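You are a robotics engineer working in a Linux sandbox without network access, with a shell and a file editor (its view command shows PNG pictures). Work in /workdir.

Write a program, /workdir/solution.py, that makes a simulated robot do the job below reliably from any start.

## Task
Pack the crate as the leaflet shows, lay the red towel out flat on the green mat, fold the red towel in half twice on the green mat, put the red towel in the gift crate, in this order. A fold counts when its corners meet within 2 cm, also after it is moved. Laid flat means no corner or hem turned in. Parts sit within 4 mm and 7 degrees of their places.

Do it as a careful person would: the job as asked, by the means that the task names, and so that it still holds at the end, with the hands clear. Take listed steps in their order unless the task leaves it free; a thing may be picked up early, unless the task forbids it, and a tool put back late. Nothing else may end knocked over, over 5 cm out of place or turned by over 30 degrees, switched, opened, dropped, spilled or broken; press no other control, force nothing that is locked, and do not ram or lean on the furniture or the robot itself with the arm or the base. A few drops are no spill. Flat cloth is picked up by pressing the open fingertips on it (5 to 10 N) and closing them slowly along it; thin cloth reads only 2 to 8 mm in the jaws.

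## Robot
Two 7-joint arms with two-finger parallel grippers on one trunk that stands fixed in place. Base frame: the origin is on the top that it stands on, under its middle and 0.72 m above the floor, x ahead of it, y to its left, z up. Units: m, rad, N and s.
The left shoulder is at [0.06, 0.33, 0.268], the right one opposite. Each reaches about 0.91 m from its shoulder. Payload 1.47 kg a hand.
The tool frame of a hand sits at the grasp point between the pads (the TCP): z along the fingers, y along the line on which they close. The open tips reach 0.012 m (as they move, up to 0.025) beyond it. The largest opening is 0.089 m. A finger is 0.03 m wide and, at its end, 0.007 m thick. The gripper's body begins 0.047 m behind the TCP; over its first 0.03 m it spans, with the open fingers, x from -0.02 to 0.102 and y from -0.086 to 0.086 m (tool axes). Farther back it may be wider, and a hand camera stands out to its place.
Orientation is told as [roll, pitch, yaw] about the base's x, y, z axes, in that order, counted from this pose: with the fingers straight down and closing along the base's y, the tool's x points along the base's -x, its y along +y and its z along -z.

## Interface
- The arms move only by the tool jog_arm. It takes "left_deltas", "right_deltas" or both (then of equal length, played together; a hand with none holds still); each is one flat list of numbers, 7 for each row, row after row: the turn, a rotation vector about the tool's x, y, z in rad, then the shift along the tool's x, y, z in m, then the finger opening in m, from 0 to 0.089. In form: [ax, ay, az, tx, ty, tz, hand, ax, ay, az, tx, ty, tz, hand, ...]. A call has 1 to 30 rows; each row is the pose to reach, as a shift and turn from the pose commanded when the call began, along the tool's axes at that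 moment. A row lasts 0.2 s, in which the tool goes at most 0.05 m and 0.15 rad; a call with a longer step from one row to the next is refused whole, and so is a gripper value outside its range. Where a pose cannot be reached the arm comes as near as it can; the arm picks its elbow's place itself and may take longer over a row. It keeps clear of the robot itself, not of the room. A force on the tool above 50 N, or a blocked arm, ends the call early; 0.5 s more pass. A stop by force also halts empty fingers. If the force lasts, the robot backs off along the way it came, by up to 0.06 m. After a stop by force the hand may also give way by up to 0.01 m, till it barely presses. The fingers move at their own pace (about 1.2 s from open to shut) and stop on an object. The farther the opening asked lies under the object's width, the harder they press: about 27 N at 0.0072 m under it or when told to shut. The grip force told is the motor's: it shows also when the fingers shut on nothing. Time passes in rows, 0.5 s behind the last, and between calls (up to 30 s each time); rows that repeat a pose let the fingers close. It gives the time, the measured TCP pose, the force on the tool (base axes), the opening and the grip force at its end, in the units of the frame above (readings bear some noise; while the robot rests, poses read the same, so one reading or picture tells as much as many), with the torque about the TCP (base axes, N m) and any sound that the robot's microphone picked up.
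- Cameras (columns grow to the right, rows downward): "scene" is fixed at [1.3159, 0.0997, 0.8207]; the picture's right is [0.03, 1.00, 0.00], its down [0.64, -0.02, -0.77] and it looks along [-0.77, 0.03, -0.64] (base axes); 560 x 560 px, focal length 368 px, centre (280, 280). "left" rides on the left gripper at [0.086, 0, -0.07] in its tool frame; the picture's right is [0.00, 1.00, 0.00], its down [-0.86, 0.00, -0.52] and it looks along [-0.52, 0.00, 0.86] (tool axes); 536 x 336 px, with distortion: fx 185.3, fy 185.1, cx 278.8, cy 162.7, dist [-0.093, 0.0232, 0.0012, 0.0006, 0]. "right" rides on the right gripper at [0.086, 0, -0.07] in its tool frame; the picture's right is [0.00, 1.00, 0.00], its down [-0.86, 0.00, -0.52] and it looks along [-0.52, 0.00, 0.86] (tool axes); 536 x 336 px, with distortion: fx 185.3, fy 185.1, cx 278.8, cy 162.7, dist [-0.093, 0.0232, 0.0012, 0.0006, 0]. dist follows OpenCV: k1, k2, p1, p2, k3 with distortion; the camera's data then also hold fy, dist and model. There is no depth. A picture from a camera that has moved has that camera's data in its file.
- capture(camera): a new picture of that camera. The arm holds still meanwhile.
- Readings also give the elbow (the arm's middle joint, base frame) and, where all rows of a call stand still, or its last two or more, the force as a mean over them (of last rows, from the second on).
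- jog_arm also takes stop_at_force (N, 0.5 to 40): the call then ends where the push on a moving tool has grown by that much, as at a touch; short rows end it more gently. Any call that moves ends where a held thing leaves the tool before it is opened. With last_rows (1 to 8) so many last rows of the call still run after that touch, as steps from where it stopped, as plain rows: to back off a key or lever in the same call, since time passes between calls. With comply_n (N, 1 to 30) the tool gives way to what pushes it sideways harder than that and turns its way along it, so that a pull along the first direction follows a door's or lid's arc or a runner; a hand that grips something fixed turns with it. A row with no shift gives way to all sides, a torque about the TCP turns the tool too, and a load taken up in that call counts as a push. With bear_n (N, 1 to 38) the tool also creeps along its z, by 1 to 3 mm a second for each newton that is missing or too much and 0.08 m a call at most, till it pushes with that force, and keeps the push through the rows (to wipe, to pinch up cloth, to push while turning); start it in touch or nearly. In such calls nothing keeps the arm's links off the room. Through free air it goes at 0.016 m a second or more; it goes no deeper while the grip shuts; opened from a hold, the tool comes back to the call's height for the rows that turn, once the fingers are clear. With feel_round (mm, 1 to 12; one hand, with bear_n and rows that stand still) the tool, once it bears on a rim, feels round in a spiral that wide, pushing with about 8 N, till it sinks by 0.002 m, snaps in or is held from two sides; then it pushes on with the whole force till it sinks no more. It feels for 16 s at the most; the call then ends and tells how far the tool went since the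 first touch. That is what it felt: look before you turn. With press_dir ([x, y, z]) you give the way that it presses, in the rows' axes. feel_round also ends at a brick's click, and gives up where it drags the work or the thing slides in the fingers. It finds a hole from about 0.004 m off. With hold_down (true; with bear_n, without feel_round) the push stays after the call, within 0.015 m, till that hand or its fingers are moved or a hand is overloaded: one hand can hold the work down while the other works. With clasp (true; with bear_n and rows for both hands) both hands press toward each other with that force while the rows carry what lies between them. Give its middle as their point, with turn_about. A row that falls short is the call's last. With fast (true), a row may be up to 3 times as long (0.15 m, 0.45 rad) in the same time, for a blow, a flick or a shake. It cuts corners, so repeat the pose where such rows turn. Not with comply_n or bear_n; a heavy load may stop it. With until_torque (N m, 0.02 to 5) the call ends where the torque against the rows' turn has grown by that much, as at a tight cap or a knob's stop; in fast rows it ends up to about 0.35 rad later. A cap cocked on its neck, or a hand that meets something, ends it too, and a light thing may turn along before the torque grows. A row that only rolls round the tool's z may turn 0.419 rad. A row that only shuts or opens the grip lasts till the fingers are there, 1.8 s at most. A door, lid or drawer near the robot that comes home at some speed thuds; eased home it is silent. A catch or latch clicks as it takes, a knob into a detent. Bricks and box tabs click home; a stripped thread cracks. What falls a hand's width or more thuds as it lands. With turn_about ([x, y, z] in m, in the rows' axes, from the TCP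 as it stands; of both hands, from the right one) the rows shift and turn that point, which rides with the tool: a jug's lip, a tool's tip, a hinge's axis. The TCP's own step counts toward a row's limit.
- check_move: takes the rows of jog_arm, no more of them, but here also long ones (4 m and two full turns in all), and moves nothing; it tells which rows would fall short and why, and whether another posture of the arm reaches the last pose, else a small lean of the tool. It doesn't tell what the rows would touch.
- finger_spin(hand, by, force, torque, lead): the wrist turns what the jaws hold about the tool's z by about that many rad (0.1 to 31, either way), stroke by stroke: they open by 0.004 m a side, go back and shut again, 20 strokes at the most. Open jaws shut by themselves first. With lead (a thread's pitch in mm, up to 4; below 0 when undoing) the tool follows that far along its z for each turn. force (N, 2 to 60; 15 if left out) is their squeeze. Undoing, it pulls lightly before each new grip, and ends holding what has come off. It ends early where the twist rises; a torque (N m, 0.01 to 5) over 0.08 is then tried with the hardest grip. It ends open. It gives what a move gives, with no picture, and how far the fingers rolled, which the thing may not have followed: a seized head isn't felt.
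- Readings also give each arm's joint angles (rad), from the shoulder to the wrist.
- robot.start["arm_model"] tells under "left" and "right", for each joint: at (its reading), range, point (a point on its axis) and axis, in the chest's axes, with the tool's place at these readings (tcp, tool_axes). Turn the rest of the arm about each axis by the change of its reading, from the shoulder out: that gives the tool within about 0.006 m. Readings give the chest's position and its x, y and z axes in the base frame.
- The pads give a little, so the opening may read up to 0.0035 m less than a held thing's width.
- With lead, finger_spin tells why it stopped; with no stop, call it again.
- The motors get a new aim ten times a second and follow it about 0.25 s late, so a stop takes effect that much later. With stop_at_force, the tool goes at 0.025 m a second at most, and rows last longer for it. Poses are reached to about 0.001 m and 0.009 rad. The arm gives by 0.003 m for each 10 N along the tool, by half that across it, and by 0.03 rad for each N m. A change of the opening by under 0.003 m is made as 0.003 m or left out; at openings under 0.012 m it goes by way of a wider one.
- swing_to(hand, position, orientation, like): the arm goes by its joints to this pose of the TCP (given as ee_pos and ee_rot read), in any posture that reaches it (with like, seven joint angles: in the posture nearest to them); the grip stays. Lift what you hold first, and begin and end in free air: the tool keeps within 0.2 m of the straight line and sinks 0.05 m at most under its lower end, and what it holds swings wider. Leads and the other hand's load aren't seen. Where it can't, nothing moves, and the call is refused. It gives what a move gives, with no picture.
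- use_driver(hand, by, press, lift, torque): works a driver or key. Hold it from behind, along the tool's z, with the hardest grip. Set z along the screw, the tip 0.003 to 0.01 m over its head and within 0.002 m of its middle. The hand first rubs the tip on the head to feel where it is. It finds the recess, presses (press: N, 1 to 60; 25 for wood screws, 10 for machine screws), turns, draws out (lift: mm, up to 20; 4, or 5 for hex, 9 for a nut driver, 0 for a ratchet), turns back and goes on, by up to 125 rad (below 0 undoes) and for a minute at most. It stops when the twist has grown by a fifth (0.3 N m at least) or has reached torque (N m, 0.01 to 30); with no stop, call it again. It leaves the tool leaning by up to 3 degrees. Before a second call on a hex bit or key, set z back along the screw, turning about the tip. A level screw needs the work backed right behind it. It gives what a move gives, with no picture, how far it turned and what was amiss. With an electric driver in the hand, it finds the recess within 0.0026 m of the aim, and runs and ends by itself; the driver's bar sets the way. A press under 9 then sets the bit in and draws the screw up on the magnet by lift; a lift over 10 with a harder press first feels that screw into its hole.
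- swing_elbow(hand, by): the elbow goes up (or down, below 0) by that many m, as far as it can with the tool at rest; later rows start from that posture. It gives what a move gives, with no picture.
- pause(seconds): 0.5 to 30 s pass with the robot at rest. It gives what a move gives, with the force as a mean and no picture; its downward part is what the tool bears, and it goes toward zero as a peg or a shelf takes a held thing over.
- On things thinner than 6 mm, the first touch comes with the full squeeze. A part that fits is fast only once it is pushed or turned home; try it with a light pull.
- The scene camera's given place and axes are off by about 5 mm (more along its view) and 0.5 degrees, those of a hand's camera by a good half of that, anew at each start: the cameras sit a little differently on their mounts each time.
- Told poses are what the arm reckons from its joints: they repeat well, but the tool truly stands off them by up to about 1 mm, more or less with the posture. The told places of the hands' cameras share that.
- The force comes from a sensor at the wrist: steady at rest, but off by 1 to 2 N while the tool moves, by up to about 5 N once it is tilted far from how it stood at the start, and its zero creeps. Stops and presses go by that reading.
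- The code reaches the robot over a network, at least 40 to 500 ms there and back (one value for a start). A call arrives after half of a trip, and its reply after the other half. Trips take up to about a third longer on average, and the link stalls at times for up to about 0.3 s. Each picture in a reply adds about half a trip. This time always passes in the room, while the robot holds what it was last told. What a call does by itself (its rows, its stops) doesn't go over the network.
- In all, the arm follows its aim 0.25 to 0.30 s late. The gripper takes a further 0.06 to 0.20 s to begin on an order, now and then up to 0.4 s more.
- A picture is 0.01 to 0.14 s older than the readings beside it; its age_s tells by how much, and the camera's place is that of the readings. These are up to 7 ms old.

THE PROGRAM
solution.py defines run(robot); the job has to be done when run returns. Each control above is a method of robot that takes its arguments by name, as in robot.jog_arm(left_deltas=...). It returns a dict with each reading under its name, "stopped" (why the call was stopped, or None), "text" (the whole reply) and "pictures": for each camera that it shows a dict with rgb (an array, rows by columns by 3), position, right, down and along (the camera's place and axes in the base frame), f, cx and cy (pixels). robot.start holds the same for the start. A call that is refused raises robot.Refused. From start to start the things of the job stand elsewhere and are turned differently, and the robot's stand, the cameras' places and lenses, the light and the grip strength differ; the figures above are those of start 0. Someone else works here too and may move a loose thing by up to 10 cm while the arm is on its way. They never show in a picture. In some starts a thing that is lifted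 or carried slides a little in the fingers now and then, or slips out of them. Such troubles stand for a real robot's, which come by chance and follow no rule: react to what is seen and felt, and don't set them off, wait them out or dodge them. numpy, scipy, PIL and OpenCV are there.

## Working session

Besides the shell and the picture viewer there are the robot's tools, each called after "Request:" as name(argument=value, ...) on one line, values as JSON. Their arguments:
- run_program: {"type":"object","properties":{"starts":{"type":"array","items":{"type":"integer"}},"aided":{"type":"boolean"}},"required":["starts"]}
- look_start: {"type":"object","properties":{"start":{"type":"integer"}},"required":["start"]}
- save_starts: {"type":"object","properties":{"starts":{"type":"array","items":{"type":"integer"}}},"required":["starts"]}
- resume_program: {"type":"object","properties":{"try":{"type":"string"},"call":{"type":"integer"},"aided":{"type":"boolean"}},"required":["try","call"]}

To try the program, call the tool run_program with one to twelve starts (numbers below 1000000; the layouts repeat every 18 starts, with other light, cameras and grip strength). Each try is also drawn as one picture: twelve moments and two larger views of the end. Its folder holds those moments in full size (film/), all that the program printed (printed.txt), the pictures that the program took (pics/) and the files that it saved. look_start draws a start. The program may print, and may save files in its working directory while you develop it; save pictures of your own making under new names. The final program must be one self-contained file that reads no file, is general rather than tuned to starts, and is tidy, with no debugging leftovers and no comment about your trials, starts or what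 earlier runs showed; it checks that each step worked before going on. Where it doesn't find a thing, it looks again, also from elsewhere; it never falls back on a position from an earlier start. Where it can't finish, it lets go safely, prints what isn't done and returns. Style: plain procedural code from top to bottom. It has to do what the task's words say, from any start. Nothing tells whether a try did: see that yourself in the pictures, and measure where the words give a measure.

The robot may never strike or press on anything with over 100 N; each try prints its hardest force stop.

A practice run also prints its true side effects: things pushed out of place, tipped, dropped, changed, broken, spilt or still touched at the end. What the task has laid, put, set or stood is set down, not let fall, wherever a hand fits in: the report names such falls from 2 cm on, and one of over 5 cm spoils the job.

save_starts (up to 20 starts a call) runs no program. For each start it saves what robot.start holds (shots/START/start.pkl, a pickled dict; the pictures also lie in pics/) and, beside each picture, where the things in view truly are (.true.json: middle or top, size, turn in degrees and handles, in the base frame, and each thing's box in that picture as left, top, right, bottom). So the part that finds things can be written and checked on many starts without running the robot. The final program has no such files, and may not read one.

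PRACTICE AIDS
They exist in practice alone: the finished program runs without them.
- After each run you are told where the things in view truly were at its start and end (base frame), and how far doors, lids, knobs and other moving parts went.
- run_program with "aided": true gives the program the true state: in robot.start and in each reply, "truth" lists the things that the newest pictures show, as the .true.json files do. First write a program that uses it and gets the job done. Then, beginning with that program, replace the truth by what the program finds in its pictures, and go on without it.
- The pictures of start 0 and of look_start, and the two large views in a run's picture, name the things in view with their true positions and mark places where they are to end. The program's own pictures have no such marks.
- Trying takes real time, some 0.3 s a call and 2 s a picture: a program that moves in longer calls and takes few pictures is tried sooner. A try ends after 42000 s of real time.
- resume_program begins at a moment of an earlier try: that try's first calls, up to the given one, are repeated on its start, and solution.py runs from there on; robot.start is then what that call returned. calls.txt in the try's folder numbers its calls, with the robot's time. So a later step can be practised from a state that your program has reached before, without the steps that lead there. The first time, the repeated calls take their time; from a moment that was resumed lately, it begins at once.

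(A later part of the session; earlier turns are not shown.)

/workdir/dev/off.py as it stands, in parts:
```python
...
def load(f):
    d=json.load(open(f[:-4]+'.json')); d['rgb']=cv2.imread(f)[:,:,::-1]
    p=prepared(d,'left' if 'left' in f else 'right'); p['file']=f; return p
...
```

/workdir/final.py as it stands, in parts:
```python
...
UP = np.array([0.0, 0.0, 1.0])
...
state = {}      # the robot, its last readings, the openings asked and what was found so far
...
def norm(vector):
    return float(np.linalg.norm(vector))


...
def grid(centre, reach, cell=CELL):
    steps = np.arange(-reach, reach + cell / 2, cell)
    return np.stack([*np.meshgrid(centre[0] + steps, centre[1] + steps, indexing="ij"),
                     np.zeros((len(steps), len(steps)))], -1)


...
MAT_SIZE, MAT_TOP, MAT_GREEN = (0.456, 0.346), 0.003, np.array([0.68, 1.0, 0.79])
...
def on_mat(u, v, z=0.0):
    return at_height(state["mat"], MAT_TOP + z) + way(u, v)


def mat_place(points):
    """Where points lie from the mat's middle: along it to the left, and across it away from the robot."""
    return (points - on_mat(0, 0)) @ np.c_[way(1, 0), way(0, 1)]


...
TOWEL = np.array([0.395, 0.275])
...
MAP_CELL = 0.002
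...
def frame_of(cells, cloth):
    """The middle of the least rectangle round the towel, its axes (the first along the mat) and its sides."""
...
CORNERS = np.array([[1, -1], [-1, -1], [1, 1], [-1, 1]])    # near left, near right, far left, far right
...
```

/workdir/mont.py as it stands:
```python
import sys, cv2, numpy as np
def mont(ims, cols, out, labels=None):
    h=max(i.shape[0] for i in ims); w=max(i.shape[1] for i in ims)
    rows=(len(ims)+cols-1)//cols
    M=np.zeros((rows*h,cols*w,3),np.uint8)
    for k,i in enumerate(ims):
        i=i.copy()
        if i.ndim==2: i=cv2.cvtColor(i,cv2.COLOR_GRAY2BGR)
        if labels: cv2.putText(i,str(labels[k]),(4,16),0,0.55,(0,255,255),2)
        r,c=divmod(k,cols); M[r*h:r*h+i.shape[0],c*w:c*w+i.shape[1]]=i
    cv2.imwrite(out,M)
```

View /workdir/viz/a.png

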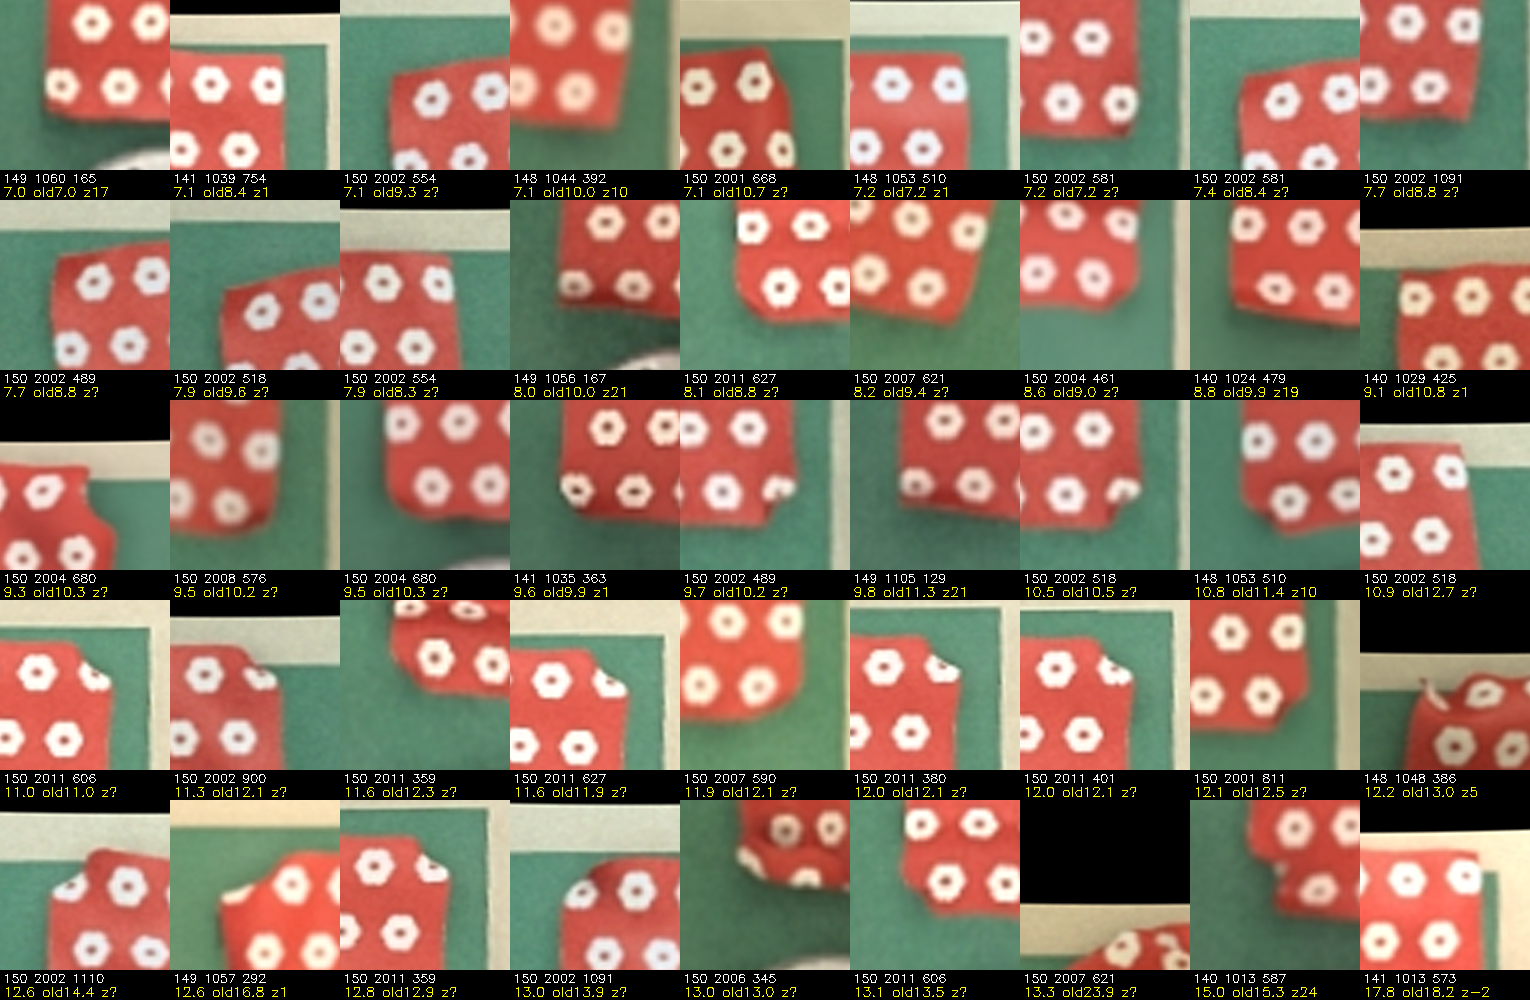

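```bash
cd /workdir/dev; cat > t40.py <<'E'
from off import *
def measure_corner(cells, cloth, signs):
    middle, axes, _ = frame_of(cells, cloth)
    out = signs * ((cells[cloth] - middle) @ axes.T)
    out = out[out.sum(1) > out.sum(1).max() - 0.03]
    return middle + signs * out.max(0) @ axes, (out.max(0).sum() - out.sum(1).max()) / 2 ** 0.5
for run,call,mat,CL,I in pickle.load(open('/tmp/gapset.pkl','rb')):
    state['mat']=mat; cells=grid(on_mat(0,0.035),0.4,MAP_CELL)+(MAT_TOP+0.002)*UP
    P,G=zip(*[measure_corner(cells,CL[k%2],CORNERS[k]) for k in range(4)])
    print(run[:3],run[-4:],call,'tips',np.round(np.array(G)*1e3).astype(int),'narrow',[round(1e3*(TOWEL[1]-norm(P[k]-P[k+2]))) for k in (0,1)],'over',[round(1e3*(mat_place(P[k])[1]-0.173)) for k in (2,3)],'short',[round(1e3*(TOWEL[0]-norm(P[k]-P[k+1]))) for k in (0,2)],'z',*[z for _,z in I if z!='?'])
E
python t40.py; cat ed.py; sed -n '/^def park/,/^def /p;/^def stand_by/,/^def /p' ../src/*.py; grep -n "TOWEL\|FLAT_GAP\|corner_gaps\|CORNERS" ../src/*.py | cut -c1-110
```

```text
140 1013 587 tips [15  4  3  6] narrow [2, -4] over [3, -6] short [4, -2] z 24 11 1 1
140 1013 608 tips [3 2 3 4] narrow [-2, -4] over [3, -6] short [6, -1] z 15 11 1 1
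140 1022 534 tips [3 5 4 7] narrow [14, 10] over [0, -30] short [6, 2] z 2 2 1 2
140 1022 562 tips [3 3 3 3] narrow [4, 1] over [2, 2] short [3, 2] z 2 1 1 -2
140 1023 370 tips [6 4 3 2] narrow [5, -1] over [-5, -7] short [1, 2] z 18 13 13 1
140 1024 479 tips [9 6 1 3] narrow [7, 3] over [-4, -9] short [1, 11] z 19 10 8 3
140 1029 425 tips [ 4  5 10  4] narrow [2, -2] over [2, -13] short [15, 0] z 20 9 1 1
140 1029 440 tips [2 6 6 2] narrow [2, -2] over [2, -13] short [15, 0] z 20 10 1 1
140 1030 329 tips [6 4 2 2] narrow [3, -2] over [1, -7] short [0, 5] z 7 8 8 2
141 1013 558 tips [3 4 5 6] narrow [2, 2] over [12, -7] short [4, 4] z 7 12 -2 1
141 1013 573 tips [ 1  5  1 18] narrow [5, -5] over [10, 18] short [-1, 1] z 7 10 0 -2
141 1026 662 tips [1 4 2 6] narrow [-1, 5] over [2, -5] short [-1, 0] z 13 13 1 1
141 1034 336 tips [4 6 4 4] narrow [2, 1] over [-2, -11] short [3, -4] z 10 9 1 1
141 1035 363 tips [10  2  3  4] narrow [-1, -1] over [4, -5] short [-1, 0] z 1 7 1 1
141 1036 572 tips [3 5 1 4] narrow [0, 0] over [1, -16] short [0, 1] z 6 13 1 6
141 1039 537 tips [4 4 8 3] narrow [12, 2] over [-10, -8] short [-2, 5] z 17 12 19 1
141 1039 754 tips [6 4 3 7] narrow [3, 6] over [1, -7] short [3, 0] z 20 16 1 1
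141 1039 769 tips [6 5 3 6] narrow [5, 6] over [0, -7] short [5, 3] z 20 16 1 1
141 1040 336 tips [6 5 2 5] narrow [2, -2] over [1, -10] short [5, 0] z 15 5 1 1
148 1044 392 tips [ 5 10  5  4] narrow [-2, -1] over [4, -13] short [3, 1] z 4 10 4 1
148 1046 348 tips [3 5 3 4] narrow [-2, -1] over [0, -11] short [0, 1] z 14 10 1 1
148 1047 329 tips [3 3 2 6] narrow [2, -2] over [0, -7] short [0, 1] z 15 6 1 1
148 1048 386 tips [ 3  3 13  3] narrow [10, 0] over [8, -13] short [1, 5] z 1 13 5 1
148 1048 422 tips [3 3 2 1] narrow [-2, 1] over [18, -14] short [1, 1] z 1 12 2 1
148 1050 407 tips [2 4 3 4] narrow [-1, 4] over [2, -14] short [10, 7] z 13 22 1 1
148 1053 510 tips [11  4  3  7] narrow [2, 2] over [-5, -9] short [1, -3] z 10 7 3 1
148 1056 444 tips [4 2 3 3] narrow [3, 5] over [-1, -9] short [12, -1] z 19 4 1 3
149 1047 221 tips [2 2 4 3] narrow [32, 31] over [-23, -9] short [-2, 0] z 5 7 1 1
149 1047 247 tips [8 3 3 1] narrow [6, -2] over [-24, -10] short [4, 0] z 20 7 1 1
149 1048 175 tips [1 1 1 3] narrow [-2, -1] over [-12, -9] short [0, 2] z 10 10 13 1
149 1049 285 tips [4 6 4 3] narrow [19, 17] over [-9, -30] short [9, 12] z 1 12 1 1
149 1049 313 tips [6 7 4 4] narrow [25, 39] over [-19, -97] short [6, 10] z 1 1 1 -2
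149 1050 186 tips [5 2 3 3] narrow [0, -1] over [-9, -8] short [0, 17] z 17 10 1 1
149 1053 195 tips [1 4 5 2] narrow [3, -3] over [-7, 13] short [5, 2] z 14 1 1 6
149 1056 167 tips [10  2  2  5] narrow [2, -2] over [-11, -9] short [2, 2] z 21 12 1 1
149 1057 292 tips [ 3  4 17  2] narrow [33, 30] over [-14, -8] short [6, 6] z 3 3 1 2
149 1060 165 tips [7 3 0 3] narrow [3, -1] over [-14, -9] short [-1, 5] z 17 9 8 1
149 1105 129 tips [11  2  4  2] narrow [-3, -2] over [-2, -8] short [-2, 1] z 21 11 1 1
149 1105 140 tips [3 2 4 2] narrow [-1, -1] over [-6, -8] short [-1, -1] z 15 11 1 1
150 2000 322 tips [7 3 3 2] narrow [1, -2] over [-7, -11] short [-2, 3] z
150 2001 668 tips [ 2  3  1 10] narrow [15, -4] over [-14, -5] short [-1, 3] z
150 2001 811 tips [ 5 13  3  4] narrow [13, 0] over [-12, 9] short [-2, 1] z
150 2001 839 tips [5 4 2 3] narrow [10, 4] over [-14, 3] short [-1, 0] z
150 2002 489 tips [ 4 10  8  8] narrow [-3, 0] over [-9, 13] short [2, 0] z
150 2002 518 tips [ 3 11  9 11] narrow [33, -1] over [-26, 12] short [-1, -1] z
150 2002 554 tips [3 7 8 8] narrow [30, -2] over [-23, 1] short [1, 0] z
150 2002 581 tips [4 7 8 6] narrow [30, -2] over [-23, -1] short [-1, 0] z
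150 2002 900 tips [ 4  5  5 11] narrow [20, 4] over [-10, 8] short [-1, 4] z
150 2002 1091 tips [ 1  9 14  2] narrow [0, -1] over [-1, -13] short [1, 2] z
150 2002 1110 tips [ 2  4 14  4] narrow [1, 0] over [6, -14] short [0, 0] z
150 2003 348 tips [6 2 6 2] narrow [-1, -3] over [17, -9] short [-1, 2] z
150 2004 461 tips [4 9 6 3] narrow [3, 16] over [-9, -10] short [1, 3] z
150 2004 680 tips [10  6  2 10] narrow [-3, 0] over [-4, 8] short [-1, 10] z
150 2005 801 tips [4 8 4 4] narrow [34, 40] over [-9, -35] short [4, 6] z
150 2005 820 tips [7 7 5 3] narrow [1, 7] over [-7, -73] short [9, 0] z
150 2006 345 tips [13  5  5  2] narrow [22, 1] over [-14, -10] short [14, 12] z
150 2006 363 tips [1 4 4 1] narrow [5, -1] over [-15, -9] short [3, 12] z
150 2007 590 tips [ 3 12 10  6] narrow [-1, 1] over [-8, -11] short [6, 33] z
150 2007 621 tips [ 2  9 32  5] narrow [61, 11] over [27, -18] short [1, -1] z
150 2008 576 tips [ 4 10  6  3] narrow [2, 6] over [-9, -6] short [14, 3] z
150 2009 647 tips [6 2 3 3] narrow [4, 4] over [0, -7] short [6, 1] z
150 2010 348 tips [3 4 2 5] narrow [34, 31] over [-24, -13] short [-1, 2] z
150 2010 374 tips [5 3 3 3] narrow [3, -2] over [-24, -16] short [3, 0] z
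150 2011 359 tips [12  5  3 13] narrow [26, -1] over [-10, -16] short [-1, -2] z
150 2011 380 tips [ 5  4  4 12] narrow [26, 0] over [-10, -16] short [2, -4] z
150 2011 401 tips [ 6  4  3 12] narrow [27, 0] over [-11, -16] short [0, -2] z
150 2011 606 tips [13  6  1 11] narrow [6, -2] over [1, -10] short [-2, 0] z
150 2011 627 tips [ 8  6  1 12] narrow [5, -1] over [1, -8] short [-2, -1] z
"tiny editor for src/: replace whole functions or strings"
import re
class F:
    def __init__(s,p): s.p='/workdir/src/'+p; s.s=open(s.p).read()
    def sub(s,name,new):
        m=re.search(r'^def %s\(.*?(?=^def |^# -----|^[A-Z_]+(, [A-Z_]+)* = |\Z)'%name,s.s,re.S|re.M); assert m,name
        s.s=s.s[:m.start()]+(new.strip('\n')+'\n\n\n' if new else '')+s.s[m.end():]; return s
    def rep(s,a,b):
        assert s.s.count(a)==1,(s.s.count(a),a); s.s=s.s.replace(a,b); return s
    def __enter__(s): return s
    def __exit__(s,t,*a):
        if t is None: open(s.p,'w').write(s.s.rstrip('\n')+'\n')
def park(hand):
    bearing, distance = (1.31, 0.46) if hand == "left" else (-0.26, 0.33)
    place = at_height(SHOULDER[hand] + distance * along(bearing), SAFE_HEIGHT)
    if norm(aim(hand)[0] - place) > 0.01:
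        travel(hand, place, tool_axes(bearing + np.pi), SAFE_HEIGHT)


def stand_by(hand):
def stand_by(hand):
    """Waits beside the mat, past the leaflet, from where the hand can go down on a straight way."""
    bearing = bearing_of(hand, state["mat"]) + (0.4 if hand == "left" else -0.4)
    place = at_height(SHOULDER[hand] + 0.5 * along(bearing), SAFE_HEIGHT)
    travel(hand, place, tool_axes(bearing + np.pi), min(aim(hand)[0][2] + 0.1, SAFE_HEIGHT))


def views_round(hand, place, z):
../src/e_towel.py:3:TOWEL = np.array([0.395, 0.275])
../src/e_towel.py:248:    while norm(held_at("left") - held_at("right")) < norm(TOWEL):
../src/e_towel.py:308:CORNERS = np.array([[1, -1], [-1, -1], [1, 1], [-1, 1]])    # near left, near right, far
../src/e_towel.py:309:FLAT_GAP = 0.0105    # what a flat corner may seem to lack; those that were held keep a 
../src/e_towel.py:489:    return (norm(left[0] - right[0]) > TOWEL[0] - 0.016 and max(left[2], right[2] or 1.0
../src/e_towel.py:534:    for side, end in CORNERS[gaps > 0.85 * FLAT_GAP]:
../src/e_towel.py:535:        corner = middle + side * (TOWEL[0] / 2 - 0.008) * out + (far_edge - (end < 0) * 
../src/e_towel.py:552:def corner_gaps(cells, cloth):
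../src/e_towel.py:556:    for signs in CORNERS:
../src/e_towel.py:561:        gaps.append(max(gap, (signs[1] < 0) * (TOWEL[1] - width)))
../src/e_towel.py:570:    if full > 0.9: note("spread", mm(middle), sides, round(full, 3), corner_gaps(cells, 
../src/e_towel.py:571:    return (sides > TOWEL - short).all() and full > 0.95 and beyond < 0.018
../src/e_towel.py:584:                gaps = np.where(CORNERS[:, 0] > 0, *(corner_gaps(*towel_map(aside)[:2]) 
../src/e_towel.py:586:                if spread_out(cells, cloth, 0.016) and gaps.max() < FLAT_GAP + 0.0016 * 
../src/f_fold.py:49:    excess = sides - TOWEL / 2
../src/f_fold.py:50:    note("FOLD", mm(frame[0]), excess, round(cloth.sum() * MAP_CELL ** 2 / sides.prod(), 3
```

```bash
cd /workdir && wc -l src/*.py && sed -n 1,310p src/e_towel.py
```

```text
   303 src/a_motion.py
   218 src/b_vision.py
   256 src/c_things.py
   671 src/d_pack.py
   606 src/e_towel.py
   174 src/f_fold.py
    50 src/g_run.py
  2278 total
# ---------------------------------------------------------------- seeing the towel

TOWEL = np.array([0.395, 0.275])
PITCH = 0.028           # of the flowers in a row; the rows run along the long hems
MAP_CELL = 0.002


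def disc(radius):
    return cv2.getStructuringElement(cv2.MORPH_ELLIPSE, (2 * radius + 1,) * 2)


def largest_part(mask):
    parts, count = ndimage.label(mask)
    return parts == 1 + np.argmax(np.bincount(parts.ravel(), minlength=2)[1:])


def cloth_on(picture, points):
    """Which points of a grid with 2 mm between them the towel covers, its white flowers included."""
    hue, saturation, value = np.moveaxis(picture["hsv"], -1, 0)
    red = coloured(picture, "red") & picture["free"]
    pale = (saturation < 0.45) & (value > 0.55) & ~coloured(picture, "green") & picture["free"]
    red, pale = np.moveaxis(sample(np.dstack([red, pale]), project(picture, points)) > 0.5, -1, 0)
    red = cv2.morphologyEx(red.astype(np.uint8), cv2.MORPH_OPEN, disc(1))
    parts, count = ndimage.label(cv2.morphologyEx(pale.astype(np.uint8), cv2.MORPH_OPEN, disc(2)))
    flowers = (np.bincount(parts.ravel()) < 200)[parts]
    cloth = cv2.morphologyEx(red | flowers, cv2.MORPH_CLOSE, disc(5))
    return ndimage.binary_fill_holes(largest_part(cloth & cv2.dilate(red, disc(7))))


def towel_map(aside=0.0):
    """A grid on the table, the towel's part of it and the picture, taken by the left hand from above."""
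    centre = on_mat(0, 0.035)
    eye = at_height(centre, 0.36) + way(aside, 0)
    make_room("left", eye)
    travel("left", *drawn_in("left", *viewpoint(eye, heading(way(0, -1)), 0.2)), 0.2, OPEN)
    cells, picture = grid(centre, 0.4, MAP_CELL) + (MAT_TOP + 0.002) * UP, look("left")
    cloth = cloth_on(picture, cells)
    if cloth.sum() * MAP_CELL ** 2 < 0.005:
        raise Trouble("the towel is not in sight")
    note("map", corners())
    return cells, cloth, picture


def right_angles(cells, cloth):
    """The points where the outline is like a flat corner, each with the way into the cloth and its misfit."""
    offsets = grid((0, 0), 0.032, MAP_CELL)
    apart = np.linalg.norm(offsets, axis=-1)
    ways, misfits = [along(angle) for angle in np.radians(np.arange(0, 360, 6))], []
    for inward in ways:
        wedge = expit((offsets @ inward - np.abs(offsets @ np.cross(UP, inward))) / 0.0007)
        weights = (apart < 0.033) / (apart + 0.012)
        wrong = cv2.filter2D(cloth.astype(np.float32), -1, weights * (1 - 2 * wedge)) + (weights * wedge).sum()
        misfits.append(wrong / (weights * wedge).sum())
    least, which = np.min(misfits, 0), np.argmin(misfits, 0)
    tips = (least < 0.35) & (least == ndimage.minimum_filter(least, 21))
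    return [(tip, ways[number], misfit) for tip, number, misfit in zip(cells[tips], which[tips], least[tips])]


def flowers_on(cells, cloth, picture):
    rgb = sample(picture["rgb"], project(picture, cells))
    pale = rgb[..., 1] / (rgb[..., 0] + 10)
    low, high = np.percentile(pale[cloth], [25, 97])
    pale = np.clip((pale - low) / (high - low), 0, 1) * cloth
    blobs = ndimage.gaussian_filter(pale, 2.0) - ndimage.gaussian_filter(pale, 4.0)
    tops = (blobs == ndimage.maximum_filter(blobs, footprint=disc(5))) & (blobs > 0.12)
    weights = np.maximum(blobs, 0)[..., None] ** 2
    sums = cv2.filter2D(np.dstack([cells * weights, weights]), -1, disc(3) * 1.0)[tops]
    return sums[:, :3] / sums[:, 3:]


def row_share(flowers, start, end, across):
    """The share of a line beside which a row of flowers lies open to view, as along an uncovered long hem."""
    spots = (flowers - start) @ np.c_[unit(end - start), across]
    spots = spots[(spots[:, 1] > -0.02) & (spots[:, 1] < 0.055)]
    gaps = spots[None] - spots[:, None]
    linked = (np.abs(np.linalg.norm(gaps, axis=-1) - PITCH) < 0.0025) & (gaps[..., 0] > 0.86 * PITCH)
    beyond = np.arange(0.02, norm(end - start) - 0.02, 0.005)[:, None] - spots[linked.any(1), 0]
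    return ((beyond > 0) & (beyond < PITCH)).any(1).mean()


def height_at(place, pictures):
    """The height at which both pictures show the same pattern, for what the first shows at a place."""
    eye = camera(pictures[0])[0]
    heights = np.arange(0, 0.08, 0.003)
    patch = (grid(place, 0.018, MAP_CELL) + place[2] * UP).reshape(-1, 3)
    patches = eye + (1 - heights / eye[2])[:, None, None] * (patch - eye)
    reds = [sample(cv2.GaussianBlur(coloured(picture, "red") * 1.0, (0, 0), 1.0), project(picture, patches))
            for picture in pictures]
    return heights[np.argmin(((reds[0] - reds[1]) ** 2).sum(1))]


def frame_of(cells, cloth):
    """The middle of the least rectangle round the towel, its axes (the first along the mat) and its sides."""
    near = state["mat"][2]
    middle, sides, angle = cv2.minAreaRect(cells[cloth][:, :2].astype(np.float32))
    yaw = near + wrap(np.radians(angle) - near, np.pi / 2)
    axes = np.array([along(yaw), along(yaw - np.pi / 2)])
    spread = cells[cloth] @ axes.T
    low, high = np.percentile(spread, [1.5, 98.5], axis=0)
    return at_height((low + high) / 2 @ axes, MAT_TOP), axes, (high - low) / 0.97


# ---------------------------------------------------------------- taking hold of it

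PRESS = 6.5
RIDGE = 0.013           # how far the fingers close while they press
TIP_DEPTH = 0.018       # of a pinch across a corner, from its tip
NO_LEAN = np.zeros(3)


def reaching(hand, place, facing, lean=NO_LEAN, level=False):
    """Fingers down with the camera on the side of facing, tipped by lean and as the reach asks.

    With level, the reach does not lift one fingertip above the other. A stretched right arm would sink
    onto the leaflet, so it is stretched only where such a lean does not help.
    """
    out = along(bearing_of(hand, place))
    most = 0.66 if not level else 0.675 if hand == "right" and abs(facing @ out) > 0.3 else 0.71
    for more in sorted(np.arange(-1.3, 1.31, 0.05), key=lambda more: abs(more - 0.01)):
        axes = tool_axes(heading(-facing), lean + more * (facing if level else out))
        body = min((place + axes @ [x, y, -0.047])[2] for x, y in ((0, 0.086), (0, -0.086), (0.102, 0)))
        if 0.205 < wrist_reach(hand, place, axes) < most and body > 0.015:
            return axes
    raise Trouble(f"the {hand} hand cannot reach the towel")


def can_pinch(hand, place):
    """Whether a place is in reach, and clear of the crate, the leaflet and the table's edge."""
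    (u, v), most = mat_place(place), 0.72 if base_in_way() else 0.75
    return 0.17 < distance_of(hand, place) < most and -0.25 < u < 0.205 and -0.19 < v < 0.185


def clear_away(hand):
    back_off(hand)
    if hand == "right" and aim(hand)[0][2] < SAFE_HEIGHT - 0.01:
        stand_by(hand)
    else:
        park(hand)


def make_room(hand, place):
    """Sends the other hand away if it is idle and near a place that this one is to go to."""
    other = OTHER[hand]
    if not holds_cloth(other) and norm((aim(other)[0] - place)[:2]) < 0.27:
        clear_away(other)


def approach(hand, place, axes, width):
    """Goes to a pose low over the mat; from far off, by way of the place past the leaflet."""
    make_room(hand, place)
    if hand == "right" and norm((aim(hand)[0] - on_mat(0, 0))[:2]) > 0.45:
        stand_by(hand)
    travel(hand, place, axes, 0.12, width)


def shut_on_cloth(hand):
    """Fingers that meet a thick fold stop too soon; a second bite holds it firmly."""
    set_fingers(hand, 0.0)
    if grip_force(hand) < 18:
        set_fingers(hand, opening(hand) + 0.005)
        set_fingers(hand, 0.0)


def touch_mat(hand, tips):
    """Lowers fingertips that reach that far beyond the grasp point till they touch the cloth."""
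    return descend(hand, tips + 0.015, 3.0) or descend(hand, tips - 0.008, 3.0, step=0.0015)


def gather(hand, middle, facing, span, above=0.045, toward=NO_LEAN):
    """Presses the open fingertips on the cloth to both sides of middle, and closes them along it.

    With toward, the finger on that side stays where it is.
    """
    axes = reaching(hand, at_height(middle, 0.03), facing, level=True)

    def row(width, z):
        return at_height(middle, z) + (span - width) / 2 * toward - tip_length(width) * axes[:, 2], axes, width

    approach(hand, *row(span, above))
    touch_mat(hand, tip_length(span))
    widths = [span, span, *np.linspace(span, RIDGE, max(int(span / 0.006), 6)), RIDGE]
    for _ in range(2):
        z = (aim(hand)[0] + tip_length(opening(hand)) * axes[:, 2])[2]
        play({hand: [row(width, z) for width in widths]}, bear_n=PRESS, press_dir=list(-axes[2]))
        widths = [width for width in widths if width < opening(hand) - 0.004]
        if "left the tool" not in (state["now"]["stopped"] or "") or not widths:
            break
    rise(hand, aim(hand)[0][2] + 0.0065)     # the table's drag would hold the fingers back
    shut_on_cloth(hand)
    rise(hand, aim(hand)[0][2] + 0.01)
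    note("gathered", hand, mm(middle), opening(hand), grip_force(hand))


def holds_cloth(hand):
    return state["asked"][hand] == 0 and opening(hand) > 0.0004


def pinch(hand, middle, facing, span, **options):
    if not can_pinch(hand, middle):
        raise Trouble(f"the {hand} hand cannot reach the towel")
    for more in (0.0, 0.008):
        gather(hand, middle + more * unit(on_mat(0, 0) - middle), facing, min(span + more, OPEN), **options)
        if opening(hand) > 0.0014:
            return
    raise Trouble(f"the {hand} hand did not get hold of the towel")


def carry(goals, step=0.03):
    """Moves hands that hold the towel together, in straight lines, to their (place, axes)."""
    count = max(len(line(aim(hand), goal, step)) for hand, goal in goals.items())
    stopped = play({hand: line(aim(hand), goal, count=count) for hand, goal in goals.items()})
    if stopped or not all(map(holds_cloth, goals)):
        raise Trouble("the towel could not be carried on")
    for hand in goals:
        raise_elbow(hand)


def facing_of(hand):
    return -along(yaw_and_lean(aim(hand)[1])[0])


def overhang(axes):
    """How far the lean of a hand takes the cloth in its fingertips off the place under the grasp point."""
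    return 0.02 * (axes[:, 2] + UP)


def held_at(hand):
    return aim(hand)[0] + overhang(aim(hand)[1])


def hold_out(right, direction, length, step=0.03, facings=None):
    """Carries the towel till the right hand holds it at right and the left one that far from there.

    The hands turn with the line between them, unless they are told which way to face.
    """
    twist = turn((heading(direction) - heading(held_at("left") - held_at("right"))) * UP)
    facings, goals = facings or [twist @ facing_of(hand) for hand in HANDS], {}
    for hand, place, facing in zip(HANDS, (right + length * unit(direction), right), facings):
        axes = reaching(hand, place, facing)
        goals[hand] = place - overhang(axes), axes
    carry(goals, step)


def tighten(step=0.01):
    """Draws the hands apart till the towel pulls at them; gives the length of cloth between them."""
    direction = unit(held_at("left") - held_at("right"))
    slack = (force("right") - force("left")) @ direction / 2
    while norm(held_at("left") - held_at("right")) < norm(TOWEL):
        move("left", aim("left")[0] + step * direction)
        if not all(map(holds_cloth, HANDS)):
            break
        if (force("right") - force("left")) @ direction / 2 > slack + 0.9:
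            note("taut", round(norm(held_at("left") - held_at("right")), 3), corners())
            return norm(held_at("left") - held_at("right"))
    raise Trouble("the towel does not hang from both hands")


def let_go(hands=HANDS, width=0.04):
    play({hand: [(*aim(hand), width)] for hand in hands})
    play({hand: line(aim(hand), (aim(hand)[0] - 0.07 * aim(hand)[1][:, 2], aim(hand)[1]), count=3)
          for hand in hands})


def back_off(hand):
    """Takes a hand that leans toward its own base outward, to where it can stand upright."""
    place, axes = aim(hand)
    out = at_height(place - SHOULDER[hand], 0)
    if norm(out) < 0.26:
        move(hand, at_height(SHOULDER[hand] + 0.26 * unit(out), max(place[2], 0.12)))


def put_down():
    """Lays whatever the hands still hold of the towel on the mat, and takes the right arm out of the way."""
    lifted = [hand for hand in HANDS if holds_cloth(hand) and aim(hand)[0][2] > 0.09]
    if len(lifted) == 2:
        for z in (0.35, 0.06):
            play({hand: line(aim(hand), (place, reaching(hand, place, facing_of(hand))), count=25)
                  for hand, place in zip(HANDS, (on_mat(0.07, 0.07, z), on_mat(-0.14, -0.11, z)))})
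    for hand in HANDS[::-1]:
        if lifted != [hand] and state["asked"][hand] < 0.03:
            let_go([hand])
    if lifted != ["right"]:
        clear_away("right")
    if lifted != ["left"]:
        back_off("left")
    if len(lifted) == 1:
        drag_out(lifted[0])
    if lifted == ["right"]:
        clear_away("right")


def drag_out(hand):
    """Trails the towel down along the mat with one hand, so that its lowest corner comes to lie free."""
    start, end = (0.12 * JOINT_SENSE[hand], -0.08), (-0.16 * JOINT_SENSE[hand], -0.07)
    if base_in_way():
        start, end = ((-0.14, 0.04), (0.15, 0.07)) if hand == "left" else ((-0.05, 0.1), (-0.1, -0.15))
    facing = way(0, 1) if hand == "left" else way(1, 0)
    park(OTHER[hand])
    move(hand, *raised(hand, *aim(hand), 0.48))
    for place in (on_mat(*start, 0.48), on_mat(*start, 0.33), on_mat(*end, 0.05)):
        travel(hand, place, reaching(hand, place, facing), 0.0)
    let_go([hand], 0.06)


# ---------------------------------------------------------------- laying it flat

ROUNDS = 40
CORNERS = np.array([[1, -1], [-1, -1], [1, 1], [-1, 1]])    # near left, near right, far left, far right
FLAT_GAP = 0.0105    # what a flat corner may seem to lack; those that were held keep a slight curl
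HANGING_END = 0.44   # the height at which the right hand takes the end of the hanging towel
```

```bash
cd /workdir && sed -n 305,606p src/e_towel.py
```

```text
# ---------------------------------------------------------------- laying it flat

ROUNDS = 40
CORNERS = np.array([[1, -1], [-1, -1], [1, 1], [-1, 1]])    # near left, near right, far left, far right
FLAT_GAP = 0.0105    # what a flat corner may seem to lack; those that were held keep a slight curl
HANGING_END = 0.44   # the height at which the right hand takes the end of the hanging towel


def base_in_way():
    """Whether the left arm's base stands right by the mat; else the mat's far side is hard to reach."""
    return distance_of("left", state["mat"]) < 0.45


def hanging_place(z):
    return on_mat(-0.15, 0.02, z) if base_in_way() else on_mat(0.08, -0.1, z)


def pointing(hand):
    """The way that a hand points when it holds the towel in the air."""
    return bearing_of(hand, hanging_place(0)) - (hand == "left") * (1.0 if base_in_way() else 0.35)


def level_hand(hand, lean=1.4):
    return tool_axes(pointing(hand) + np.pi, lean * along(pointing(hand)))


def hanging_tips(picture, top):
    """The towel's points that seem to hang farthest from top, taken to lie in the upright plane under it."""
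    eye = camera(picture)[0]
    across = np.cross(UP, unit(at_height(top - eye, 0)))
    plane = (top + np.arange(-0.2, 0.2, MAP_CELL)[:, None] * across
             - np.arange(0, 0.65, MAP_CELL)[:, None, None] * UP)
    cloth = cloth_on(picture, plane)
    if cloth.sum() < 200 or plane[cloth][:, 2].max() < eye[2] - 0.05:
        return []
    apart = np.linalg.norm(plane - top, axis=-1) * cloth
    tips = (apart == ndimage.maximum_filter(apart, 11)) & (apart > apart.max() - 0.05)
    return list(plane[tips][np.argsort(-apart[tips])])


def matched_point(pictures, seen):
    """Moves a point along the last picture's line of sight to where all show the same pattern round it."""
    eye = camera(pictures[-1])[0]
    offsets = grid((0, 0), 0.04, MAP_CELL).reshape(-1, 3)
    patch = seen + offsets[:, :1] * np.cross(UP, unit(seen - eye)) + offsets[:, 1:2] * UP
    scales = np.arange(0.45, 1.55, 0.01)
    patches = eye + scales[:, None, None] * (patch - eye)
    reds = [sample(cv2.GaussianBlur(coloured(picture, "red") * 1.0, (0, 0), 2.5), project(picture, patches))
            for picture in pictures]
    weights = np.exp(-(offsets ** 2).sum(1) / (2 * 0.016 ** 2))
    unlike = sum((red - reds[-1]) ** 2 @ weights for red in reds[:-1])
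    return eye + scales[np.argmin(unlike)] * (seen - eye)


def lowest_corner():
    """Lowers the hanging towel till its end is in front of the right hand, and finds that corner."""
    ahead, aside = along(pointing("right")), along(pointing("right") + np.pi / 2)
    view = hanging_place(HANGING_END) - 0.17 * ahead
    travel("right", view, level_hand("right"), 0.0, OPEN)
    for _ in range(4):
        tips = hanging_tips(look("right"), pose("left")[0])
        down = min(tips[0][2] - HANGING_END if tips else 0.12, aim("left")[0][2] - HANGING_END - 0.2)
        if down < 0.025:
            break
        carry({"left": (aim("left")[0] - down * UP, aim("left")[1])}, step=0.015)
    top, pictures = pose("left")[0], []
    for side in (-0.05, 0.05, 0.0):
        move("right", view + side * aside)
        pictures.append(look("right"))
    tips = hanging_tips(pictures[-1], top)
    if not tips:
        raise Trouble("the towel does not hang from the hand")
    return max((matched_point(pictures, tip) for tip in tips), key=lambda tip: norm(tip - top))


def take_lowest():
    """Takes the lowest corner of the towel that the left hand holds up; gives the length between."""
    for deeper in (0.0, 0.012, 0.024):
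        state["now"] = state["robot"].pause(seconds=2.0)
        tip = lowest_corner()
        length = norm(pose("left")[0] - tip)
        note("lowest", mm(tip), length, corners())
        if length < 0.28:
            raise Trouble("the towel hangs in a bunch")
        grip = tip + 0.012 * UP + deeper * along(pointing("right"))
        lean = np.interp(grip[2], [0.33, 0.41, 0.5], [1.1, 1.4, 1.6])     # keeps the wrist above the leaflet
        before = grip - 0.09 * along(pointing("right"))
        move("right", before, level_hand("right", lean))
        move("right", grip, step=0.02)
        shut_on_cloth("right")
        if holds_cloth("right"):
            return length
        move("right", before, width=OPEN)
    raise Trouble("the hanging corner was missed")


def pinch_corner(hand, tip, inward):
    """Takes a corner by its two hems. The left camera looks away from its base, the right one at the cloth."""
    facing = inward * np.sign(inward @ (tip - SHOULDER[hand])) if hand == "left" else inward
    pinch(hand, tip + TIP_DEPTH * inward, facing, 0.075, above=0.07)


def take_free_corner(cells, cloth, picture):
    """The left hand takes the point of the outline that is most like a corner lying alone on the mat."""
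    pictures, middle = [picture, towel_map(0.12)[2]], cells[cloth].mean(0)

    def doubt(corner):
        tip, inward, misfit = corner
        return (height_at(tip + 0.012 * inward, pictures) + 0.07 * misfit - 0.1 * norm(tip - middle)
                + 0.01 * times_tried(tip))

    free = [corner for corner in right_angles(cells, cloth) if can_pinch("left", corner[0] + TIP_DEPTH * corner[1])]
    if not free:
        inner = cells[cv2.erode(cloth.astype(np.uint8), disc(5)) > 0]
        nearest = min(inner, key=lambda cell: norm(cell - on_mat(0, 0.05)))
        free = [(nearest, unit(middle - on_mat(0, 0.05)), 1.0)]
    tip, inward, _ = min(free, key=doubt)
    state["tried"].append(tip)
    pinch_corner("left", tip, inward)


def lay_down(right, direction, length, drop, last=0.0):
    """Trails the towel, which hangs down by drop, toward the robot, till right is only last away.

    One that is not laid out in full lands farther off, so that its lower hem is still drawn smooth.
    """
    back = np.cross(direction, UP)
    path = (drop, drop + 0.1, 0.03), (drop, drop, 0.02), (0.05, 0.065, 0.02)
    if last:
        path = (drop + 0.055, drop + 0.1, 0.03), (drop + 0.055, drop, 0.02), (0.2, 0.17, 0.02), (last, 0.16, 0.02)
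    for far, z, step in path:
        hold_out(at_height(right + far * back, z), direction, length, step)
    room = (0.198 - mat_place(right + last * back)[0]) / (direction @ way(1, 0))     # short of the crate
    hold_out(at_height(right + last * back, 0.038), direction, min(length, room), 0.012)
    note("laid", corners())


def lay_by_diagonal(view):
    """Hangs the towel up by a corner, takes the lowest one too, and lays it down doubled between them.

    The right hand keeps its corner.
    """
    start, end, slant = (-0.22, -0.07), (-0.22, -0.11), unit(way(1, -0.15))
    if base_in_way():
        start, end, slant = (-0.28, -0.07), (-0.125, -0.22), way(0.64, 0.77)
    take_free_corner(*view)
    travel("left", hanging_place(0.87), level_hand("left", 1.55), 0.5)
    length = take_lowest()
    hold_out(on_mat(*start, 0.38), slant, max(length - 0.07, 0.25), facings=(-slant, slant))
    lay_down(on_mat(*end), slant, tighten() - 0.022, 0.22)
    let_go(["left"], 0.05)
    back_off("left")


def arms_clear(right, left):
    """Whether the right hand gets to its place without coming under the left arm."""
    return beside(right, SHOULDER["left"], left) > 0.15 and bearing_of("left", left) > bearing_of("left", right)


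def open_hem(cells, cloth, picture):
    """The ends, right and left, of the best long hem that no other layer covers, and the way across it."""
    flowers, corners_seen = flowers_on(cells, cloth, picture), right_angles(cells, cloth)
    ends = {hand: [end for end in corners_seen if can_pinch(hand, end[0] + TIP_DEPTH * end[1])
                   and times_tried(end[0]) < 2] for hand in HANDS}
    if holds_cloth("right"):
        held = at_height(aim("right")[0], cells[0, 0, 2])
        ends["right"] = [end for end in ends["right"] if norm(end[0] - held) > 0.1]
        ends["right"].append((held, unit(cells[cloth].mean(0) - held), None))
    best, least = None, 0.5
    for right, left in product(ends["right"], ends["left"]):
        length, hem = norm(left[0] - right[0]), unit(left[0] - right[0])
        if 0.29 < length < 0.41 and min(right[1] @ hem, -left[1] @ hem) > 0.3 and arms_clear(right[0], left[0]):
            across = np.cross(UP, hem) * np.sign(np.cross(hem, right[1] + left[1])[2])
            share = row_share(flowers, right[0], left[0], across)
            far = ((right[0] + left[0]) / 2 - on_mat(0, 0)) @ way(-0.5, 0.87)
            doubt = 0.7 * (1 - share) + left[2] + (right[2] or 0.13) + 1.5 * max(0, 0.375 - length) - 0.8 * far
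            note("pair", mm(right[0]), mm(left[0]), round(share, 2), round(doubt, 2)) if share > 0.5 else 0
            if share > 0.65 and doubt < least:
                best, least = (right, left, across), doubt
    return best


def flat_hem(right, left):
    """Whether a hem lies at its full length between two clean corners."""
    return (norm(left[0] - right[0]) > TOWEL[0] - 0.016 and max(left[2], right[2] or 1.0) < 0.15
            and abs(left[1] @ right[1]) < 0.4)


def lay_by_hem(right, left, across):
    """Hangs the towel up by a long hem and lays it down, which leaves the other long hem flat and free.

    Taken by such a flat hem, it is laid in its place on the mat; else askew, where both hands reach.
    """
    length, hem, flat = norm(left[0] - right[0]), unit(left[0] - right[0]), flat_hem(right, left)
    note("hem", mm(right[0]), mm(left[0]), flat)
    state["tried"] += [left[0]]
    if holds_cloth("right") and right[2]:
        let_go(["right"])
    for hand, (tip, inward, misfit), side in (("left", left, -1), ("right", right, 1)):
        if flat:
            pinch(hand, tip + 0.017 * side * hem + 0.014 * across, side * hem, 0.04)
        elif misfit:
            pinch_corner(hand, tip, inward)
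    carry({hand: raised(hand, *aim(hand), 0.2) for hand in HANDS})
    state["tried"] = []
    if flat:
        hold_out(on_mat(-0.19, -0.02, 0.36), way(0.93, 0.37), length - 0.048)
        length = tighten(0.005) - 0.001
        lay_down(on_mat(-0.008 - length / 2, -0.077), way(1, 0.012), length, 0.258)
    else:
        hold_out(on_mat(-0.2, -0.06, 0.43), way(0.75, 0.66), length - 0.05)
        end, slant = ((-0.1, -0.215), 0.4) if base_in_way() else ((-0.175, -0.195), 0.0)
        lay_down(on_mat(*end), unit(way(1, slant)), tighten() - 0.01, 0.255, 0.09)
    let_go(width=0.05)
    back_off("left")
    stand_by("right")


def fingertips_on(hand, spot, facing):
    """The pose in which the shut fingers just touch the mat at a spot."""
    axes = reaching(hand, at_height(spot, 0.03), facing)
    lowest = 0.007 * abs(axes[2, 1]) + 0.015 * abs(axes[2, 0])
    return at_height(spot, MAT_TOP + lowest) - tip_length(0) * axes[:, 2], axes


def smooth_corners(cells, cloth, gaps):
    """Strokes the corners that are amiss outward with the shut fingers, and pats them down."""
    middle, (out, far), _ = frame_of(cells, cloth)
    far_edge = np.percentile((cells[cloth] - middle) @ far, 98.5) + 0.004
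    for side, end in CORNERS[gaps > 0.85 * FLAT_GAP]:
        corner = middle + side * (TOWEL[0] / 2 - 0.008) * out + (far_edge - (end < 0) * TOWEL[1]) * far
        hand = "right" if side < 0 and (end < 0 or not base_in_way()) else "left"
        inward = -unit(end * far + 0.3 * side * out)
        while distance_of(hand, corner) < 0.09:
            corner = corner + 0.002 * inward
        place, axes = fingertips_on(hand, corner, far)
        approach(hand, place + 0.13 * inward + 0.06 * UP, axes, 0.0)
        move(hand, place + 0.11 * inward + 0.005 * UP, step=0.015)
        move(hand, place + 0.008 * inward + 0.004 * UP, step=0.01)
        descend(hand, place[2] - 0.008, 3.0, step=0.001)
        note("smoothed", hand, mm(corner), corners())
        move(hand, aim(hand)[0] - 0.06 * axes[:, 2])
        back_off(hand)
        if hand == "right":
            stand_by(hand)


def corner_gaps(cells, cloth):
    """How much is missing from each corner of the towel's outline or, at a near one, from its width."""
    middle, axes, sides = frame_of(cells, cloth)
    gaps = []
    for signs in CORNERS:
        out = signs * ((cells[cloth] - middle) @ axes.T) - sides / 2
        width = np.clip(1 - abs(out[:, 0] + 0.028) / 0.02, 0, 1).sum() * MAP_CELL ** 2 / 0.02
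        out = out[(out > -0.06).all(1)]
        gap = (out.max(0).sum() - out.sum(1).max()) / 2 ** 0.5 if len(out) else 1.0
        gaps.append(max(gap, (signs[1] < 0) * (TOWEL[1] - width)))
    return np.array(gaps)


def spread_out(cells, cloth, short):
    """Whether the towel lies on the mat as a rectangle that lacks no more than short of its length and width."""
    middle, _, sides = frame_of(cells, cloth)
    full = cloth.sum() * MAP_CELL ** 2 / sides.prod()
    beyond = (np.abs(mat_place(cells[cloth])) - np.array(MAT_SIZE) / 2).max()
    if full > 0.9: note("spread", mm(middle), sides, round(full, 3), corner_gaps(cells, cloth), round(beyond, 4))
    return (sides > TOWEL - short).all() and full > 0.95 and beyond < 0.018


def lay_out():
    """Goes on spreading the towel till it lies flat on the mat; gives its map."""
    smoothed, lays, troubles = 0, 0, []
    for number in range(ROUNDS):
        try:
            if number - 1 in troubles:
                put_down()
            held = holds_cloth("right")
            view = cells, cloth, _ = towel_map(0.03 if held else 0.0)
            if not held and spread_out(cells, cloth, np.array([0.02, 0.04])):
                gaps = np.where(CORNERS[:, 0] > 0, *(corner_gaps(*towel_map(aside)[:2]) for aside in (0.16, -0.16)))
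                note("gaps", gaps)
                if spread_out(cells, cloth, 0.016) and gaps.max() < FLAT_GAP + 0.0016 * smoothed:
                    return view
                if smoothed < 2:
                    smoothed += 1
                    smooth_corners(cells, cloth, gaps)
                    continue
            smoothed, lays, hem = 0, lays + 1, open_hem(*view)
            if hem and (lays < 5 or flat_hem(*hem[:2])):
                lay_by_hem(*hem)
            elif held:
                put_down()
            else:
                lays = 0
                lay_by_diagonal(view)
        except Trouble as trouble:
            note("TROUBLE", trouble, corners())
            troubles.append(number)
            if len(troubles) > 5:
                raise
            print("Once more:", trouble)
    raise Trouble("the towel could not be laid flat")
```

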